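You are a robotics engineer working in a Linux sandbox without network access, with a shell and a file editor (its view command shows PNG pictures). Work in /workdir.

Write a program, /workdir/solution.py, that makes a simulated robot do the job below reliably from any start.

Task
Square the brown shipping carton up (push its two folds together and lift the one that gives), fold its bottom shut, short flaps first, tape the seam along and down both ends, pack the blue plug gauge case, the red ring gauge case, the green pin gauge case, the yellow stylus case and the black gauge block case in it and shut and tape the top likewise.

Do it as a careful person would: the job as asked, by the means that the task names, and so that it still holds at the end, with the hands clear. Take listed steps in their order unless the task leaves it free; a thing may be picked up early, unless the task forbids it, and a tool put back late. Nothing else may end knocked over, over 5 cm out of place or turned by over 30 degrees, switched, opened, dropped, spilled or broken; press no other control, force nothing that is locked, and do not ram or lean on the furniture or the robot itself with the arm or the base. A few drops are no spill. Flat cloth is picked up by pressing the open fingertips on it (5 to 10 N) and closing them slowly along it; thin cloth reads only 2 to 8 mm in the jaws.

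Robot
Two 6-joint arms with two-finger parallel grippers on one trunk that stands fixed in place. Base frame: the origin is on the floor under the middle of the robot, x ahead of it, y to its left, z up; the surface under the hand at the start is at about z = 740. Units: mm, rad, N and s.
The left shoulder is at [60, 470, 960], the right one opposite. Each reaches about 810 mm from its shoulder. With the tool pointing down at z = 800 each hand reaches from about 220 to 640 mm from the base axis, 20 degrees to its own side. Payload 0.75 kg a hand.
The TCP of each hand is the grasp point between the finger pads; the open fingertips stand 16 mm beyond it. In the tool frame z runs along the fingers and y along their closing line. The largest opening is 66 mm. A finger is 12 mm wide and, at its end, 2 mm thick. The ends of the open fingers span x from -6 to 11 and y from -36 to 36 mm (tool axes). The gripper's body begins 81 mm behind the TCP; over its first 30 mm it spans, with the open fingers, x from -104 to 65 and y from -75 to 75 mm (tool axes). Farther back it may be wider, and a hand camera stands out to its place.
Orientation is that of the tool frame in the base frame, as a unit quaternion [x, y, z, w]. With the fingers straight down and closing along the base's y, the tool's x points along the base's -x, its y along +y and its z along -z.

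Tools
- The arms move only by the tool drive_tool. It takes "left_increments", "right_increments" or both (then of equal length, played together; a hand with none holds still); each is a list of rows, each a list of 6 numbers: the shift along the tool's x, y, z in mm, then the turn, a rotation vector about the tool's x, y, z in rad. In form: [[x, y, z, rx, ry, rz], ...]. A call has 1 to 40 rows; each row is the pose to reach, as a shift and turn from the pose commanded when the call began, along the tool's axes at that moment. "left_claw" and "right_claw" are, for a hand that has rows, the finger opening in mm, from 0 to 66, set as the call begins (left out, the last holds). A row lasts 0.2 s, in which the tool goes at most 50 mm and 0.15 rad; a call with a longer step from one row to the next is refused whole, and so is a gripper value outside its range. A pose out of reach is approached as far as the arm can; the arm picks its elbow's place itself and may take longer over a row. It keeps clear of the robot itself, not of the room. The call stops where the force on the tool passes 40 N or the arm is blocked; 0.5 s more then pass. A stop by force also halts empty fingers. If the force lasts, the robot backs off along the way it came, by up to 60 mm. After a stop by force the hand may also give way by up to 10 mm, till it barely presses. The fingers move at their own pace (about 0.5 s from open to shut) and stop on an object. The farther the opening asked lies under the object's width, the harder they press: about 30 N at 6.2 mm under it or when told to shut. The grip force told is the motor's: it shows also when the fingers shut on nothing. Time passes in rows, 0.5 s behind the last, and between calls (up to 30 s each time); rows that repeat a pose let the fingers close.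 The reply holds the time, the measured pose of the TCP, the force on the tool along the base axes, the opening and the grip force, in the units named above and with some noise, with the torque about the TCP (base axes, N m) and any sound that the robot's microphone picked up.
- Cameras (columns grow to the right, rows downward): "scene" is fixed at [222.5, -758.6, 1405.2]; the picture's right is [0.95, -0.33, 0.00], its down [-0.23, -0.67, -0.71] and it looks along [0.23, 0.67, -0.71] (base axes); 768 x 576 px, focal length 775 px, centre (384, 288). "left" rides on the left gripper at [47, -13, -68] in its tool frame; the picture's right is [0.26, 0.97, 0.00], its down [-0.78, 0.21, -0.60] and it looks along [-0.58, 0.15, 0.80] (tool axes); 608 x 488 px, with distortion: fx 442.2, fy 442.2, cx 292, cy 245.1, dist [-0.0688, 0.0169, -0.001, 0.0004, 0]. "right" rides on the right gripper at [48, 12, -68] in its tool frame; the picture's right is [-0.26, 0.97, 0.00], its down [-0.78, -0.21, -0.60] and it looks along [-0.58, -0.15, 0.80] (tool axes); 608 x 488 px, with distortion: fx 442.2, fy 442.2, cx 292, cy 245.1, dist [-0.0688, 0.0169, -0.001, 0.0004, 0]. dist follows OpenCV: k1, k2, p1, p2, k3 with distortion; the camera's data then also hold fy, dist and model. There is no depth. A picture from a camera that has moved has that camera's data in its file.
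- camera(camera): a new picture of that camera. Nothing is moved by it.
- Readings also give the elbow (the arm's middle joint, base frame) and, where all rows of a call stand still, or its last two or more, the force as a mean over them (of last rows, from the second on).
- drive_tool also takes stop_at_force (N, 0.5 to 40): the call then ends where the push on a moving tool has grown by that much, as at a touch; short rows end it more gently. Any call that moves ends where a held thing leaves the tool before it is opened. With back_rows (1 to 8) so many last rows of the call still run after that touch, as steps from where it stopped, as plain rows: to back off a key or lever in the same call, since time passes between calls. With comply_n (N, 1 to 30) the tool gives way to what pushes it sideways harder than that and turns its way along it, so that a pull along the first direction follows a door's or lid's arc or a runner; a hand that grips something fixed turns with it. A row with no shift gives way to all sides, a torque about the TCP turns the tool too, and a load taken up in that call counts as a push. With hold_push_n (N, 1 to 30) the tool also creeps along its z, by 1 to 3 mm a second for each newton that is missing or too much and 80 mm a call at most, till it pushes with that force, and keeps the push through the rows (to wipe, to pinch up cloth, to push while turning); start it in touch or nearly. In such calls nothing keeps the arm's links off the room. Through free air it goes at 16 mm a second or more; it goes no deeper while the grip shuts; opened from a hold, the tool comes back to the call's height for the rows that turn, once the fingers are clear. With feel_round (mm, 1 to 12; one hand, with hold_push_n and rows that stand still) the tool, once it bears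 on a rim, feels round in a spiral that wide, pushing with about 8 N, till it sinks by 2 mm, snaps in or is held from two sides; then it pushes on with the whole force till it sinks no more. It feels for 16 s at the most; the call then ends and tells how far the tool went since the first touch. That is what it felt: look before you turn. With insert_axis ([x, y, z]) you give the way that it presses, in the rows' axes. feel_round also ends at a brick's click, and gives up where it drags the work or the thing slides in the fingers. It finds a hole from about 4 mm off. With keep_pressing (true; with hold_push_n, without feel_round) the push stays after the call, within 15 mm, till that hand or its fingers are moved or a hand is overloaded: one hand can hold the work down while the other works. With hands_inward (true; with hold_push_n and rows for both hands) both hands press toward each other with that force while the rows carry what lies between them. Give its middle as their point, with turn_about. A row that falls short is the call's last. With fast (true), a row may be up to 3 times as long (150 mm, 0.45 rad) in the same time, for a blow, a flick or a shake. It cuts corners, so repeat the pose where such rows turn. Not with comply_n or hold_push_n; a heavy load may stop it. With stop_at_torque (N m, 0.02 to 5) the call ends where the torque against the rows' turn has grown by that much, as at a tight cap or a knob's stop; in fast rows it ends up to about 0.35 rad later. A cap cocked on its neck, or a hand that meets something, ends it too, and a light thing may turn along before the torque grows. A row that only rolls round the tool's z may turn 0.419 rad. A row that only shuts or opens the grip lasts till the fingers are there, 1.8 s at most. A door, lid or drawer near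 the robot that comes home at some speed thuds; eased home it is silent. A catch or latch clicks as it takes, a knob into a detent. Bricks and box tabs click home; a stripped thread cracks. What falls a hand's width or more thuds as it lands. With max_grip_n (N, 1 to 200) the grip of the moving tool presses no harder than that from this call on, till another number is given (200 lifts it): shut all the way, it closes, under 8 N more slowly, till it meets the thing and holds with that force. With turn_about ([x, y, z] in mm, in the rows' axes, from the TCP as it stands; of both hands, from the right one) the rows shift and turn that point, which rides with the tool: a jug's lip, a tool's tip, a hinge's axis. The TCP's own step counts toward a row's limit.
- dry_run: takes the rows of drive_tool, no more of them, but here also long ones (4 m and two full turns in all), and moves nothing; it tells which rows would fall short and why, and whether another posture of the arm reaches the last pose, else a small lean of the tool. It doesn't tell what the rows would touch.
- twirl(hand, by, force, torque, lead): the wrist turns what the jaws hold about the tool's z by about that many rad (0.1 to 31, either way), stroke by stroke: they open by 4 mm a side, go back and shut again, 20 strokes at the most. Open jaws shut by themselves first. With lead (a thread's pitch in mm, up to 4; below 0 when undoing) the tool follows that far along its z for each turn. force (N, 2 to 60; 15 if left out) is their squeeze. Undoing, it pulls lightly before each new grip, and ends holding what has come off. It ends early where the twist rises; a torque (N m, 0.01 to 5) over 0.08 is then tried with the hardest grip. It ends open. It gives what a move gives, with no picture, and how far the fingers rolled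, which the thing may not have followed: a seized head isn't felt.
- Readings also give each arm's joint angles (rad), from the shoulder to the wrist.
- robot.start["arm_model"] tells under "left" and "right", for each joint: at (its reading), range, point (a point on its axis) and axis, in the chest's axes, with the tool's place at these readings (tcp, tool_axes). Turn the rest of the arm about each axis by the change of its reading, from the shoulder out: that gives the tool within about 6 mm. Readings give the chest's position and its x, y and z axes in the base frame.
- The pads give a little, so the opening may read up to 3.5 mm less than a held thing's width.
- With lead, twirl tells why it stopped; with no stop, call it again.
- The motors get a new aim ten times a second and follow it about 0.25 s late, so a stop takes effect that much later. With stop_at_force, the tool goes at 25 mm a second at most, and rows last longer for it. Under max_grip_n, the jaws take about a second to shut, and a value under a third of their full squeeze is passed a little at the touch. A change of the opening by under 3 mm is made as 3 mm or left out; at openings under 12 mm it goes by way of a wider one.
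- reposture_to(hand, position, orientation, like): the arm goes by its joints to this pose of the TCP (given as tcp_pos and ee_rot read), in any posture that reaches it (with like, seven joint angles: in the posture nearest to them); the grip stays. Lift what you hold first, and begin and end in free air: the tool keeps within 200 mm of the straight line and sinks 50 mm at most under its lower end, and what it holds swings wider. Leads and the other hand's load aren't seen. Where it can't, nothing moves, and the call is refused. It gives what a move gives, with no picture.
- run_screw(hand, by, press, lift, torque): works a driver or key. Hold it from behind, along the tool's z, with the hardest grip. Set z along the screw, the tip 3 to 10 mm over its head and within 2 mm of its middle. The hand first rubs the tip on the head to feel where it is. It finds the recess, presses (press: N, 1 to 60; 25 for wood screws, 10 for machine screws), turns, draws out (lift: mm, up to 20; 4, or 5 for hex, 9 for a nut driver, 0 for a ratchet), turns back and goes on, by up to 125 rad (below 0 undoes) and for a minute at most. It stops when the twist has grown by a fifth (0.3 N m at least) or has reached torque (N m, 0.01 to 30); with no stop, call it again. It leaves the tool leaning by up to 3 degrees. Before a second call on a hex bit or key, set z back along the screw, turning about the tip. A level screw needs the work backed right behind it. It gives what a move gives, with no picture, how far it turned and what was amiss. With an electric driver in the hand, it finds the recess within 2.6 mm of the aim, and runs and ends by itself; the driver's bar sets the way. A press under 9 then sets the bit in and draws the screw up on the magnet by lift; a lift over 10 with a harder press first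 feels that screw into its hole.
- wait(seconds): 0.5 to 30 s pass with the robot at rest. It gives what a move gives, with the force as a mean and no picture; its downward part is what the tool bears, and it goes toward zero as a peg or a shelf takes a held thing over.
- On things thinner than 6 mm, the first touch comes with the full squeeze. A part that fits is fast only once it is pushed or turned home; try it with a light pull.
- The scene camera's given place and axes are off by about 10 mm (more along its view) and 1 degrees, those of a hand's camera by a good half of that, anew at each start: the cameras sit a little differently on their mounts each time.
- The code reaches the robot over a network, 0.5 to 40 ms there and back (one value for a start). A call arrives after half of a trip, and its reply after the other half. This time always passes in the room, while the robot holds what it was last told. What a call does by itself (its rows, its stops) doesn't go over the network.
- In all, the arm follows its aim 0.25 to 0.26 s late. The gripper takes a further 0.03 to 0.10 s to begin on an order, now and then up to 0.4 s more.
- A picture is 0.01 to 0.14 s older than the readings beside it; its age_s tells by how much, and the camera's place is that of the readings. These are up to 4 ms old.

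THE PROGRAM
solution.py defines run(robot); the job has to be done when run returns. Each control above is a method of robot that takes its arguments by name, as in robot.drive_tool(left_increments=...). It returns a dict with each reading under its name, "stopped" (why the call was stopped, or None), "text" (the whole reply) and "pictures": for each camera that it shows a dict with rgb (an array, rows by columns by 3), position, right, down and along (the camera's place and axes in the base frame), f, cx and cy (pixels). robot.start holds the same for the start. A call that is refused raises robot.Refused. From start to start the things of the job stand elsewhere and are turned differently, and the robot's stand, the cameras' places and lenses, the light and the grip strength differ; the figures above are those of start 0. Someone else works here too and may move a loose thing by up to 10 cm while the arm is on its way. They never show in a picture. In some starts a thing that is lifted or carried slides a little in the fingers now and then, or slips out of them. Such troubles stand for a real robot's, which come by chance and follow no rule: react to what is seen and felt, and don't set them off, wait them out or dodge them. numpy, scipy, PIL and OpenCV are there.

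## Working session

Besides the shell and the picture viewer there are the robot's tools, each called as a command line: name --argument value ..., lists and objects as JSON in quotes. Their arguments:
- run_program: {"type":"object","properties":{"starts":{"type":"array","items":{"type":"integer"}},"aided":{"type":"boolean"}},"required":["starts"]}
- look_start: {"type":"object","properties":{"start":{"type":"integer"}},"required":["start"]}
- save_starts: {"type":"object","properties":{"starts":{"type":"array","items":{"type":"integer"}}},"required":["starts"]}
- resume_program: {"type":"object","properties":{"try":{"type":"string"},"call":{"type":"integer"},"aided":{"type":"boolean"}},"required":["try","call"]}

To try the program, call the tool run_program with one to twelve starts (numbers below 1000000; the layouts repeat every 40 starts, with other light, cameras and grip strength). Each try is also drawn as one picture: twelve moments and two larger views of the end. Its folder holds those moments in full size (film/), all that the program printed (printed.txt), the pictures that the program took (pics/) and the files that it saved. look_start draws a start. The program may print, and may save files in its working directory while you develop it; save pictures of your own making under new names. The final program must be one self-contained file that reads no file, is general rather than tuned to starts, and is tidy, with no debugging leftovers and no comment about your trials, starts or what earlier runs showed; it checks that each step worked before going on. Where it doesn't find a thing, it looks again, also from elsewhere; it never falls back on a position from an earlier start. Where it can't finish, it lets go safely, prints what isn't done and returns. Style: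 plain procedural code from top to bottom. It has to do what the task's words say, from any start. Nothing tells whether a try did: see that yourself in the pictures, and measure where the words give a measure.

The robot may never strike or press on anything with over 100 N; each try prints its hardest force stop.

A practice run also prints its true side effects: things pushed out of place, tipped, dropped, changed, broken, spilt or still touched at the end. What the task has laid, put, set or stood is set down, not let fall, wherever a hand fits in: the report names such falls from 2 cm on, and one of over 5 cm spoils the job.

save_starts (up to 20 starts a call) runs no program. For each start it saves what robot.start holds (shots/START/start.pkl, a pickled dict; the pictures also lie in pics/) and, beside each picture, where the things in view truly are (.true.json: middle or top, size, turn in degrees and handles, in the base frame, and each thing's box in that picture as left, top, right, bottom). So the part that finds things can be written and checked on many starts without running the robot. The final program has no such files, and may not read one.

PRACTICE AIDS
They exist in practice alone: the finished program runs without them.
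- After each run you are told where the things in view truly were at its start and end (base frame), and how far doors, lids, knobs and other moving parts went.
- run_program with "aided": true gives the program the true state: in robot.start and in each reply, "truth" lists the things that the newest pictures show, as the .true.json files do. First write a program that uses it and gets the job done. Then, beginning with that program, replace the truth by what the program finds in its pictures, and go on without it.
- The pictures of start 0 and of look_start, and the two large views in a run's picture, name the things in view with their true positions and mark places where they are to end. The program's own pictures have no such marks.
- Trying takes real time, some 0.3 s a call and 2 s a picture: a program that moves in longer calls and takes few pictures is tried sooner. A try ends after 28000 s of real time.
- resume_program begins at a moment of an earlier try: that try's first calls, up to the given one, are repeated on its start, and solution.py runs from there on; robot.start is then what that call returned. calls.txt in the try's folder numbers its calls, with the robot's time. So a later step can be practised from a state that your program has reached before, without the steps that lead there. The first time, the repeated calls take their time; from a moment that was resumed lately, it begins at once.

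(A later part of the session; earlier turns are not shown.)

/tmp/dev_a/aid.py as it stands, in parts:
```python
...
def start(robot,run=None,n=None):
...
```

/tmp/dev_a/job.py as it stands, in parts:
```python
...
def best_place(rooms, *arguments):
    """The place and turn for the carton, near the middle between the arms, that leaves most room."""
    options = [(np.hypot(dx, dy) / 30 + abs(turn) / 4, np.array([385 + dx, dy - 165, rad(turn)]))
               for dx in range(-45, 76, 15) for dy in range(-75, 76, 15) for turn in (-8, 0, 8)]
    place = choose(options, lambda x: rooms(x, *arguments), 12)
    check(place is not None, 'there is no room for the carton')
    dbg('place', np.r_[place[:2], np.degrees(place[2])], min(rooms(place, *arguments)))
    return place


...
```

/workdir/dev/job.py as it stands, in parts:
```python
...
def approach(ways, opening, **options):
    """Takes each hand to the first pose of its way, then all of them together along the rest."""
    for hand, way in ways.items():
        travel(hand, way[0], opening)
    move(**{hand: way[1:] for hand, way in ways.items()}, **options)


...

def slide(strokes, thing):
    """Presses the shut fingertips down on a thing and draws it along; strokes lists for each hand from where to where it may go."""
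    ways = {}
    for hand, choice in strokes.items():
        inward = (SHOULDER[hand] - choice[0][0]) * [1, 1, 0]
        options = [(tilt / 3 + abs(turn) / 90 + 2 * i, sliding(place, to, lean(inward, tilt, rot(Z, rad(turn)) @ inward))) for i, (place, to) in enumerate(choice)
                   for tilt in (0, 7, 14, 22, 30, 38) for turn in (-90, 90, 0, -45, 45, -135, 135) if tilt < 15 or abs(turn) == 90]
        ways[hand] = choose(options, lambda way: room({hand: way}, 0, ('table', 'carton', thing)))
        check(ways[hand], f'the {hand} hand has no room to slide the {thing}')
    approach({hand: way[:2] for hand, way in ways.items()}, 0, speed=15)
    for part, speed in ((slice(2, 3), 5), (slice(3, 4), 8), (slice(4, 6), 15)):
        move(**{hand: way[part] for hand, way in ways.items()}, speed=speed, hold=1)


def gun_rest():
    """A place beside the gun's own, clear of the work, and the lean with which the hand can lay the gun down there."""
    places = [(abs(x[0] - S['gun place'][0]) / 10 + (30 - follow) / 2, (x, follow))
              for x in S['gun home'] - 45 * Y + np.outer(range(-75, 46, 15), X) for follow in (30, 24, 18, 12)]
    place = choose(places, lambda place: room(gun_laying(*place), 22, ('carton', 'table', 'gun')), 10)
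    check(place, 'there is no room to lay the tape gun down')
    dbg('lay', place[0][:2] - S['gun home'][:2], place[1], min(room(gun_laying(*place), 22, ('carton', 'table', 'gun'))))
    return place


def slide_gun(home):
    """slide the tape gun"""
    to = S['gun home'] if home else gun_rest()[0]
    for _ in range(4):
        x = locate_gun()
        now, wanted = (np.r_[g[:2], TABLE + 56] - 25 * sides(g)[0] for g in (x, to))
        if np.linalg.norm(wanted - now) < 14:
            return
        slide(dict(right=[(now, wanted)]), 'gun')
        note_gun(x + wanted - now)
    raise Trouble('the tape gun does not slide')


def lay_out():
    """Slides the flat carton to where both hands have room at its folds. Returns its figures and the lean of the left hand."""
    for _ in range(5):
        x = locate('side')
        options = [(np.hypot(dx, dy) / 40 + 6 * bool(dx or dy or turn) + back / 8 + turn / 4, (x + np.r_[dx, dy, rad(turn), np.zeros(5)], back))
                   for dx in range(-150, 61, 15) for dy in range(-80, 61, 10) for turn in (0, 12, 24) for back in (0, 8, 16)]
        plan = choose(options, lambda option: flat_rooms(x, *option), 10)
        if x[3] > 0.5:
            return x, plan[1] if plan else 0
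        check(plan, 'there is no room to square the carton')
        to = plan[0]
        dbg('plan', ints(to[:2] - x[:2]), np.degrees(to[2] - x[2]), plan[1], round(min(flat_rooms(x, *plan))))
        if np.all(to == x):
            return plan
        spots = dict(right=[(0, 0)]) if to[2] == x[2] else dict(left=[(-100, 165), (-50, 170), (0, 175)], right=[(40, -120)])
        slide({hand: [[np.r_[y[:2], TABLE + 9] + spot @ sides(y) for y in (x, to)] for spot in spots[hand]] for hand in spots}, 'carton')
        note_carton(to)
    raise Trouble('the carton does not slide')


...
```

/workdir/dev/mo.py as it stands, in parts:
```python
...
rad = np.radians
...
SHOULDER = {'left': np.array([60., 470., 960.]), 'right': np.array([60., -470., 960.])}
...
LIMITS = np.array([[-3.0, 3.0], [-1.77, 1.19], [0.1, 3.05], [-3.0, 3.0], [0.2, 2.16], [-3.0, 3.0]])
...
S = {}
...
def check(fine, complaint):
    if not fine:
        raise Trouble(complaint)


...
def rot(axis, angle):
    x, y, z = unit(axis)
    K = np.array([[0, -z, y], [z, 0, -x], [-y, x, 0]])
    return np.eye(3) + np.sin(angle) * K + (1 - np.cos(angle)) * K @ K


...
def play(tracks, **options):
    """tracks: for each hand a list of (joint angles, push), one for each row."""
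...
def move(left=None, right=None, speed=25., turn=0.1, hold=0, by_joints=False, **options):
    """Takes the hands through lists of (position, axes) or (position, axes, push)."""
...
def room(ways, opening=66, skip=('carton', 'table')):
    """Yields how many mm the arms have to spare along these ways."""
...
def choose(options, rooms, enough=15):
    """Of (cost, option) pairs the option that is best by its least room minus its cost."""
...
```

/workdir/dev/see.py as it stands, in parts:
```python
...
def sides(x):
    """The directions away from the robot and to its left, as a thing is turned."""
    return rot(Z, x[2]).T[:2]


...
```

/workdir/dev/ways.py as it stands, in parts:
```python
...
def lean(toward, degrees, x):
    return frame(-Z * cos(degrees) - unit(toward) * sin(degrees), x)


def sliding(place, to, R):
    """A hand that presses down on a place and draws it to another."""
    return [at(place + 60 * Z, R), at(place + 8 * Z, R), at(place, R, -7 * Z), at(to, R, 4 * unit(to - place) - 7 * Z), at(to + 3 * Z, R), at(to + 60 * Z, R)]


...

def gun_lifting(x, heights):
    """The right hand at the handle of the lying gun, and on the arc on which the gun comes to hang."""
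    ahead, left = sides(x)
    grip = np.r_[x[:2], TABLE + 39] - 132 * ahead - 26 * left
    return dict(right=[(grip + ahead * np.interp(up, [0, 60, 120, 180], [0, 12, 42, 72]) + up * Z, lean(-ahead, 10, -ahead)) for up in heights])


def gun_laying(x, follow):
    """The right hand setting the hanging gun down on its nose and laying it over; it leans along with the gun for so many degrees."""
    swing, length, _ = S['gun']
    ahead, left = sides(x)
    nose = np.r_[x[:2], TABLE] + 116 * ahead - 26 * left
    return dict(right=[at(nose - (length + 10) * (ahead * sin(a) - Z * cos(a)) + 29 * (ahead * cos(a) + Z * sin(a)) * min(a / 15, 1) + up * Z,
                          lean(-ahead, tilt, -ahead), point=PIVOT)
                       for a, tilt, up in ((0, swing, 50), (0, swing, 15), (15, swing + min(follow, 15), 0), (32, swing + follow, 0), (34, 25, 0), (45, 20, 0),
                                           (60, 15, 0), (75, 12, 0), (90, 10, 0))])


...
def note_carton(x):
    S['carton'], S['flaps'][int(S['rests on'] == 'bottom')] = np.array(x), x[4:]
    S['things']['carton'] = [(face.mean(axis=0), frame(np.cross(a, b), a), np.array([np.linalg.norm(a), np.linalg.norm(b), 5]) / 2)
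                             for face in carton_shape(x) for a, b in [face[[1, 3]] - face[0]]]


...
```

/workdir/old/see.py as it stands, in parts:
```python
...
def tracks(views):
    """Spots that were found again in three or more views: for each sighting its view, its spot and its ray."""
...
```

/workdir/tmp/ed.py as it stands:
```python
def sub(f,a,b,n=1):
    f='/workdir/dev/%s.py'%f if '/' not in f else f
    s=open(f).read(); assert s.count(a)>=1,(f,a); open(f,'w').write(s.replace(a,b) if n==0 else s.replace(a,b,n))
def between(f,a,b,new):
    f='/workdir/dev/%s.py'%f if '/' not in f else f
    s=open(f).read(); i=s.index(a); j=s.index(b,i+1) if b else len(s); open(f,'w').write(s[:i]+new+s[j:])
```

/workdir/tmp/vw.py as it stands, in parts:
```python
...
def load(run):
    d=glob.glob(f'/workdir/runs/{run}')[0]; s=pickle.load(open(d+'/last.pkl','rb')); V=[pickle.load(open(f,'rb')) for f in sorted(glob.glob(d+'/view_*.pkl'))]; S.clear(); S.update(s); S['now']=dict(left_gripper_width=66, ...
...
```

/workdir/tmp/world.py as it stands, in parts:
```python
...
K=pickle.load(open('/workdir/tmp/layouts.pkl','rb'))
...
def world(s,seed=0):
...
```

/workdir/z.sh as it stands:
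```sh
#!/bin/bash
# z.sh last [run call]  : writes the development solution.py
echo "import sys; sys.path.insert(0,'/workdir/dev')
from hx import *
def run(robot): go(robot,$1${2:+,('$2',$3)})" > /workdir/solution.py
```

```bash
cd /workdir/tmp; python3 - <<'E'
from world import *
import collections
c=collections.Counter(k for s in K for k in K[s]) if isinstance(K,dict) else collections.Counter(k for T in K for k in T)
print([(k,n) for k,n in c.items() if 'carton' not in k])
for s in range(40):
    T=K[s]; x=world(s)
    o=[(k[:12],np.round(np.array(t['centre'])-np.r_[S['gun place'][:2],0]).astype(int).tolist(),np.round(t.get('size',0)).astype(int).tolist(),round(t.get('yaw',0))) for k,t in T.items() if not any(w in k for w in('carton','case','tray','gun'))]
    if 'red tape gun' in T and s%2: print(s,round(np.degrees(S['gun place'][2])),o)
E
```

```text
[('blue plug gauge case', 40), ('red ring gauge case', 40), ('green pin gauge case', 40), ('yellow stylus case', 40), ('black gauge block case', 40), ('grey outgoing tray', 37), ('red tape gun', 11), ('yellow polishing cloth', 11), ('parcel leaflet', 6)]
3 11 [('yellow polis', [-72, -276, 759], 0, 0), ('parcel leafl', [263, 321, 873], [420, 193, 265], -102)]
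7 -4 [('yellow polis', [-33, -290, 759], 0, 0)]
9 -4 [('yellow polis', [-131, -256, 759], 0, 0)]
11 -14 [('yellow polis', [-73, -284, 759], 0, 0), ('parcel leafl', [301, 280, 873], [420, 193, 265], -87)]
13 4 [('yellow polis', [-125, -268, 759], 0, 0)]
15 -2 [('parcel leafl', [254, 353, 873], [420, 193, 265], -79), ('yellow polis', [-75, -231, 759], 0, 0)]
27 -9 [('yellow polis', [-80, -304, 759], 0, 0), ('parcel leafl', [263, 299, 873], [420, 193, 265], -94)]
29 -6 [('yellow polis', [-42, -262, 759], 0, 0), ('parcel leafl', [304, 309, 873], [420, 193, 265], -93)]
33 3 [('yellow polis', [-75, -287, 759], 0, 0)]
```

View /workdir/shots/35/pics/000_scene.png

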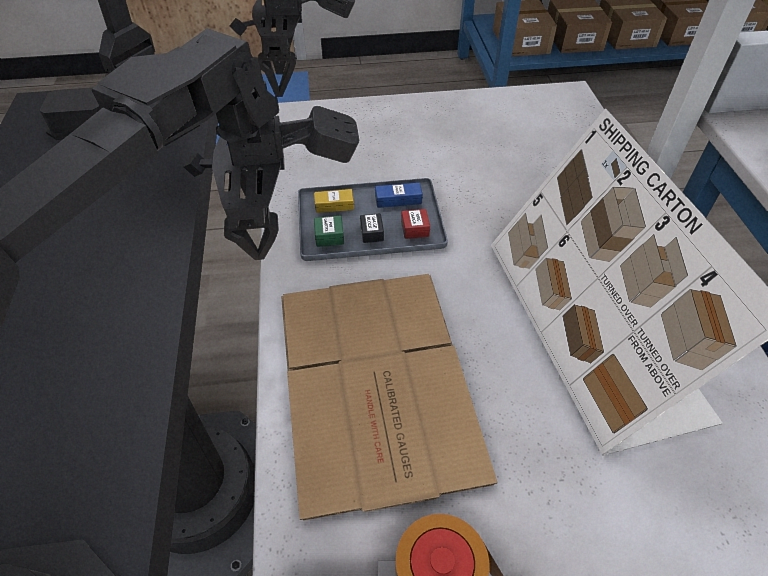

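```bash
cd /workdir/tmp; python3 - <<'E'
from ed import *
between('job','def slide(strokes','def gun_rest','''def stroke(hand, choice, thing):
    """Of these pairs of places, and of the leans of a hand, the way that leaves most room for sliding a thing; or None."""
    inward = (SHOULDER[hand] - choice[0][0]) * [1, 1, 0]
    options = [(tilt / 3 + abs(turn) / 90 + 2 * i, sliding(place, to, lean(inward, tilt, rot(Z, rad(turn)) @ inward))) for i, (place, to) in enumerate(choice)
               for tilt in (0, 7, 14, 22, 30, 38) for turn in (-90, 90, 0, -45, 45, -135, 135) if tilt < 15 or abs(turn) == 90]
    return choose(options, lambda way: room({hand: way}, 0, ('table', 'carton', thing)))


def slide(**ways):
    """Presses the shut fingertips down on a thing and draws it along."""
    check(all(ways.values()), 'there is no room for sliding')
    approach({hand: way[:2] for hand, way in ways.items()}, 0, speed=15)
    for part, speed in ((slice(2, 3), 5), (slice(3, 4), 8), (slice(4, 6), 15)):
        move(**{hand: way[part] for hand, way in ways.items()}, speed=speed, hold=1)


''')
sub('job',"slide(dict(right=[(now, wanted)]), 'gun')","slide(right=stroke('right', [(now, wanted)], 'gun'))")
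between('job',"        spots = dict(right=[(0, 0)])","        note_carton(to)",'''        left = to[2] != x[2] and on_flat('left', x, to, [(-100, 165), (-50, 170), (0, 175)])
        if left:
            slide(left=left, right=on_flat('right', x, to, [(40, -120)]))
        else:
            to = to if to[2] == x[2] else np.r_[min(to[0], x[0] - 30), x[1:]]
            slide(right=on_flat('right', x, to, [(0, 0)]))
''')
sub('job','def lay_out():','''def on_flat(hand, x, to, spots):
    return stroke(hand, [[np.r_[y[:2], TABLE + 9] + spot @ sides(y) for y in (x, to)] for spot in spots], 'carton')


def lay_out():''')
sub('job',"range(-75, 46, 15)","range(-75, 76, 15)")
sub('job',"22, ('carton', 'table', 'gun'))","22, ('carton', 'table', 'gun', 'clutter'))",0)
sub('ways','''def gun_lifting(x, heights):''','''def gun_lean(x):
    """By how many degrees the hand leans toward the robot at the handle of the lying gun."""
    return np.interp(x[0], [400, 480], [-4, 10])


def gun_lifting(x, heights):''')
sub('ways',"up * Z, lean(-ahead, 10, -ahead)) for up in heights])","up * Z, lean(-ahead, gun_lean(x), -ahead)) for up in heights])")
sub('ways',"(34, 25, 0), (45, 20, 0),\n                                           (60, 15, 0), (75, 12, 0), (90, 10, 0))])","(34, 25, 0), (45, 20, 0),\n                                           (60, last + 5, 0), (75, last + 2, 0), (90, last, 0))])")
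sub('ways',"    swing, length, _ = S['gun']\n    ahead, left = sides(x)\n    nose","    (swing, length, _), (ahead, left), last = S['gun'], sides(x), gun_lean(x)\n    nose")
E
(python3 mock.py $(seq 0 19) > mock.log 2>&1 &) ; python3 mock.py $(seq 20 39) > mock2.log 2>&1; sleep 20; cat mock.log mock2.log | cut -c1-250 | grep -v ' ok '; cat mock.log mock2.log | wc -l; cat mock.log mock2.log | grep -o '^[0-9]* \|| lay [^;]*' | paste -s
```

```text
10 FAIL 8 turn_over[] the left arm cannot go there [ 0.69  1.19  0.83  1.78  1.29 -0.29] [ 0.71  1.22  0.9   1.78  1.31 -0.25] ['turn_over:402', 'quarter_turn:389'] T379 cpu3 | lay [15 -45] 30 15; plan [0 0] 0 0 9; place [370 -195 0] 16; place [370 -
20 FAIL 9 spread[] the left arm cannot go there [1.19 0.7  1.07 0.08 0.53 2.85] [1.3  0.72 1.14 0.2  0.6  3.03] ['spread:419'] T450 cpu4 | lay [0 -45] 30 14; plan [-75 -10] 0 0 7; plan [0 0] 0 0 7; place [385 -180 0] 12; place [385 -180 0] 12; lay [0
38
0 	| lay [0 -45] 30 16	1 	| lay [-60 -45] 18 17	2 	| lay [0 -45] 30 10	3 	| lay [0 -45] 30 17	4 	| lay [-30 -45] 18 17	5 	| lay [-15 -45] 18 13	6 	| lay [0 -45] 30 20	7 	| lay [0 -45] 30 9	8 	| lay [0 -45] 18 17	9 	| lay [-30 -45] 18 18	10 	| lay [15 -45] 30 15	11 	| lay [15 -45] 18 12	12 	| lay [-15 -45] 18 19	13 	| lay [-45 -45] 30 10	14 	| lay [0 -45] 30 22	15 	| lay [0 -45] 30 24	16 	| lay [-15 -45] 30 17	17 	| lay [0 -45] 30 9	20 	| lay [0 -45] 30 14	21 	| lay [0 -45] 30 12	22 	| lay [0 -45] 30 23	23 	| lay [0 -45] 30 23	24 	| lay [0 -45] 18 14	25 	| lay [15 -45] 30 3	26 	| lay [45 -45] 30 10	27 	| lay [60 -45] 30 17	28 	| lay [15 -45] 18 10	29 	| lay [45 -45] 30 11	30 	| lay [15 -45] 18 11	31 	| lay [0 -45] 18 10	32 	| lay [15 -45] 30 5	33 	| lay [0 -45] 24 9	34 	| lay [0 -45] 30 15	35 	| lay [0 -45] 30 17	36 	| lay [-30 -45] 30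 10	37 	| lay [0 -45] 24 10	38 	| lay [0 -45] 30 8	39 	| lay [0 -45] 18 12
```

```bash
cd /workdir/tmp; python3 - <<'E'
import pickle
s=pickle.load(open('/workdir/shots/0/start.pkl','rb'))
for h in('left','right'):
    m=s['arm_model'][h]; print(h,[j['range'] for j in (m['joints'] if 'joints' in m else m)])
E
cat mock.log mock2.log | grep -c ' ok '; grep -h '^1[0389] ' mock.log | cut -c1-900
```

```text
37
10 FAIL 8 turn_over[] the left arm cannot go there [ 0.69  1.19  0.83  1.78  1.29 -0.29] [ 0.71  1.22  0.9   1.78  1.31 -0.25] ['turn_over:402', 'quarter_turn:389'] T379 cpu3 | lay [15 -45] 30 15; plan [0 0] 0 0 9; place [370 -195 0] 16; place [370 -195 0] 16; lay [15 -45] 30 15; place [355 -195 0] 13
13 ok T1038 cpu14 | lay [-45 -45] 30 10; plan [-90 -50] 24 16 8; plan [0 -50] 24 16 8; plan [0 0] 0 16 8; place [385 -165 0] 13; place [385 -165 0] 13; lay [-45 -45] 30 13; place [385 -165 0] 11; place [385 -165 0] 13; aside [0 -90]; relay blue [0 10] [320 -49 270] 10 8; relay red [160 -30] [340 -69 270] -30 8; relay yellow [0 0] [320 -49 270] 15 8; place [385 -165 0] 13; lay [-60 -45] 30 18
18 ok T1028 cpu17 | lay [-30 -45] 30 14; plan [-105 -30] 12 8 10; plan [0 0] 0 8 3; place [385 -180 0] 15; place [385 -180 0] 15; lay [-30 -45] 30 22; place [430 -180 0] 10; place [385 -180 0] 15; aside [0 -120]; relay blue [0 10] [320 -88 270] 10 8; relay red [-20 30] [320 -68 270] 30 10; relay yellow [180 0] [340 -88 150] 15 8; place [385 -180 0] 15; lay [-30 -45] 30 10Traceback (most recent call last):
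  File "<stdin>", line 4, in <module>
TypeError: string indices must be integers, not 'str'
```

```bash
cd /workdir/tmp; python3 - <<'E'
import pickle
s=pickle.load(open('/workdir/shots/0/start.pkl','rb'))
print(str(s['arm_model']['left'])[:1500])
E
```

```text
{'at': [0.9334, 0.43563, 0.0, 1.25646, 0.00401, 1.46381, 0.93131], 'range': [[-3.05433, 3.05433], [-1.81514, 1.22173], [0.0, 0.0], [0.03491, 3.10669], [-3.05433, 3.05433], [-1.8326, 2.19911], [-3.05433, 3.05433]], 'point': [[60.0, 470.0, -48.0], [60.0, 470.0, 0.0], [60.0, 470.0, 0.0], [167.5, 324.9, 246.8], [285.6, 165.3, 222.6], [344.7, 85.5, 210.5], [343.4, 86.5, 105.8]], 'axis': [[0.0, 0.0, -1.0], [0.8037, 0.595, 0.0], [0.0, 0.0, 0.0], [0.8037, 0.595, 0.0], [-0.5907, 0.7978, 0.1211], [0.8034, 0.5954, -0.004], [0.0117, -0.0092, 0.9999]], 'slides': [False, False, False, False, False, False, False], 'tcp': [342.4, 87.4, 10.8], 'tool_axes': [[-0.9999, 0.0009, 0.011], [0.001, 1.0, 0.0092], [-0.011, 0.0092, -0.9999]]}
```

```bash
cd /workdir/tmp; python3 - <<'E'
from ed import *
between('mo',"    for h, track in tracks.items():\n        Q =","    play(tracks, **options)",'''    for h, track in tracks.items():
        Q = np.array([q for q, _ in track])
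        within = np.clip(Q, *(LIMITS + [-0.03, 0.02]).T + S[h]['offset'])
        check(max(map(length, Q, within)) < 25 and np.abs(np.diff([S[h]['q'], *Q], axis=0)).max() < 1, f'the {h} arm cannot go there')
        track[:] = [(q, push) for q, (_, push) in zip(within, track)]
        track += track[-1:] * hold
''')
E
python3 mock.py 10 20 | cut -c1-100; cd ..; ./z.sh 30; (for i in $(seq 1 60); do free -m | sed -n 2p; uptime; sleep 60; done > tmp/mem.log 2>&1 &)
```

```text
10 ok T930 cpu10 | lay [15 -45] 30 15; plan [0 0] 0 0 9; place [370 -195 0] 16; place [370 -195 0] 1
20 ok T974 cpu17 | lay [0 -45] 30 14; plan [-75 -10] 0 0 7; plan [0 0] 0 0 7; place [385 -180 0] 12;
```

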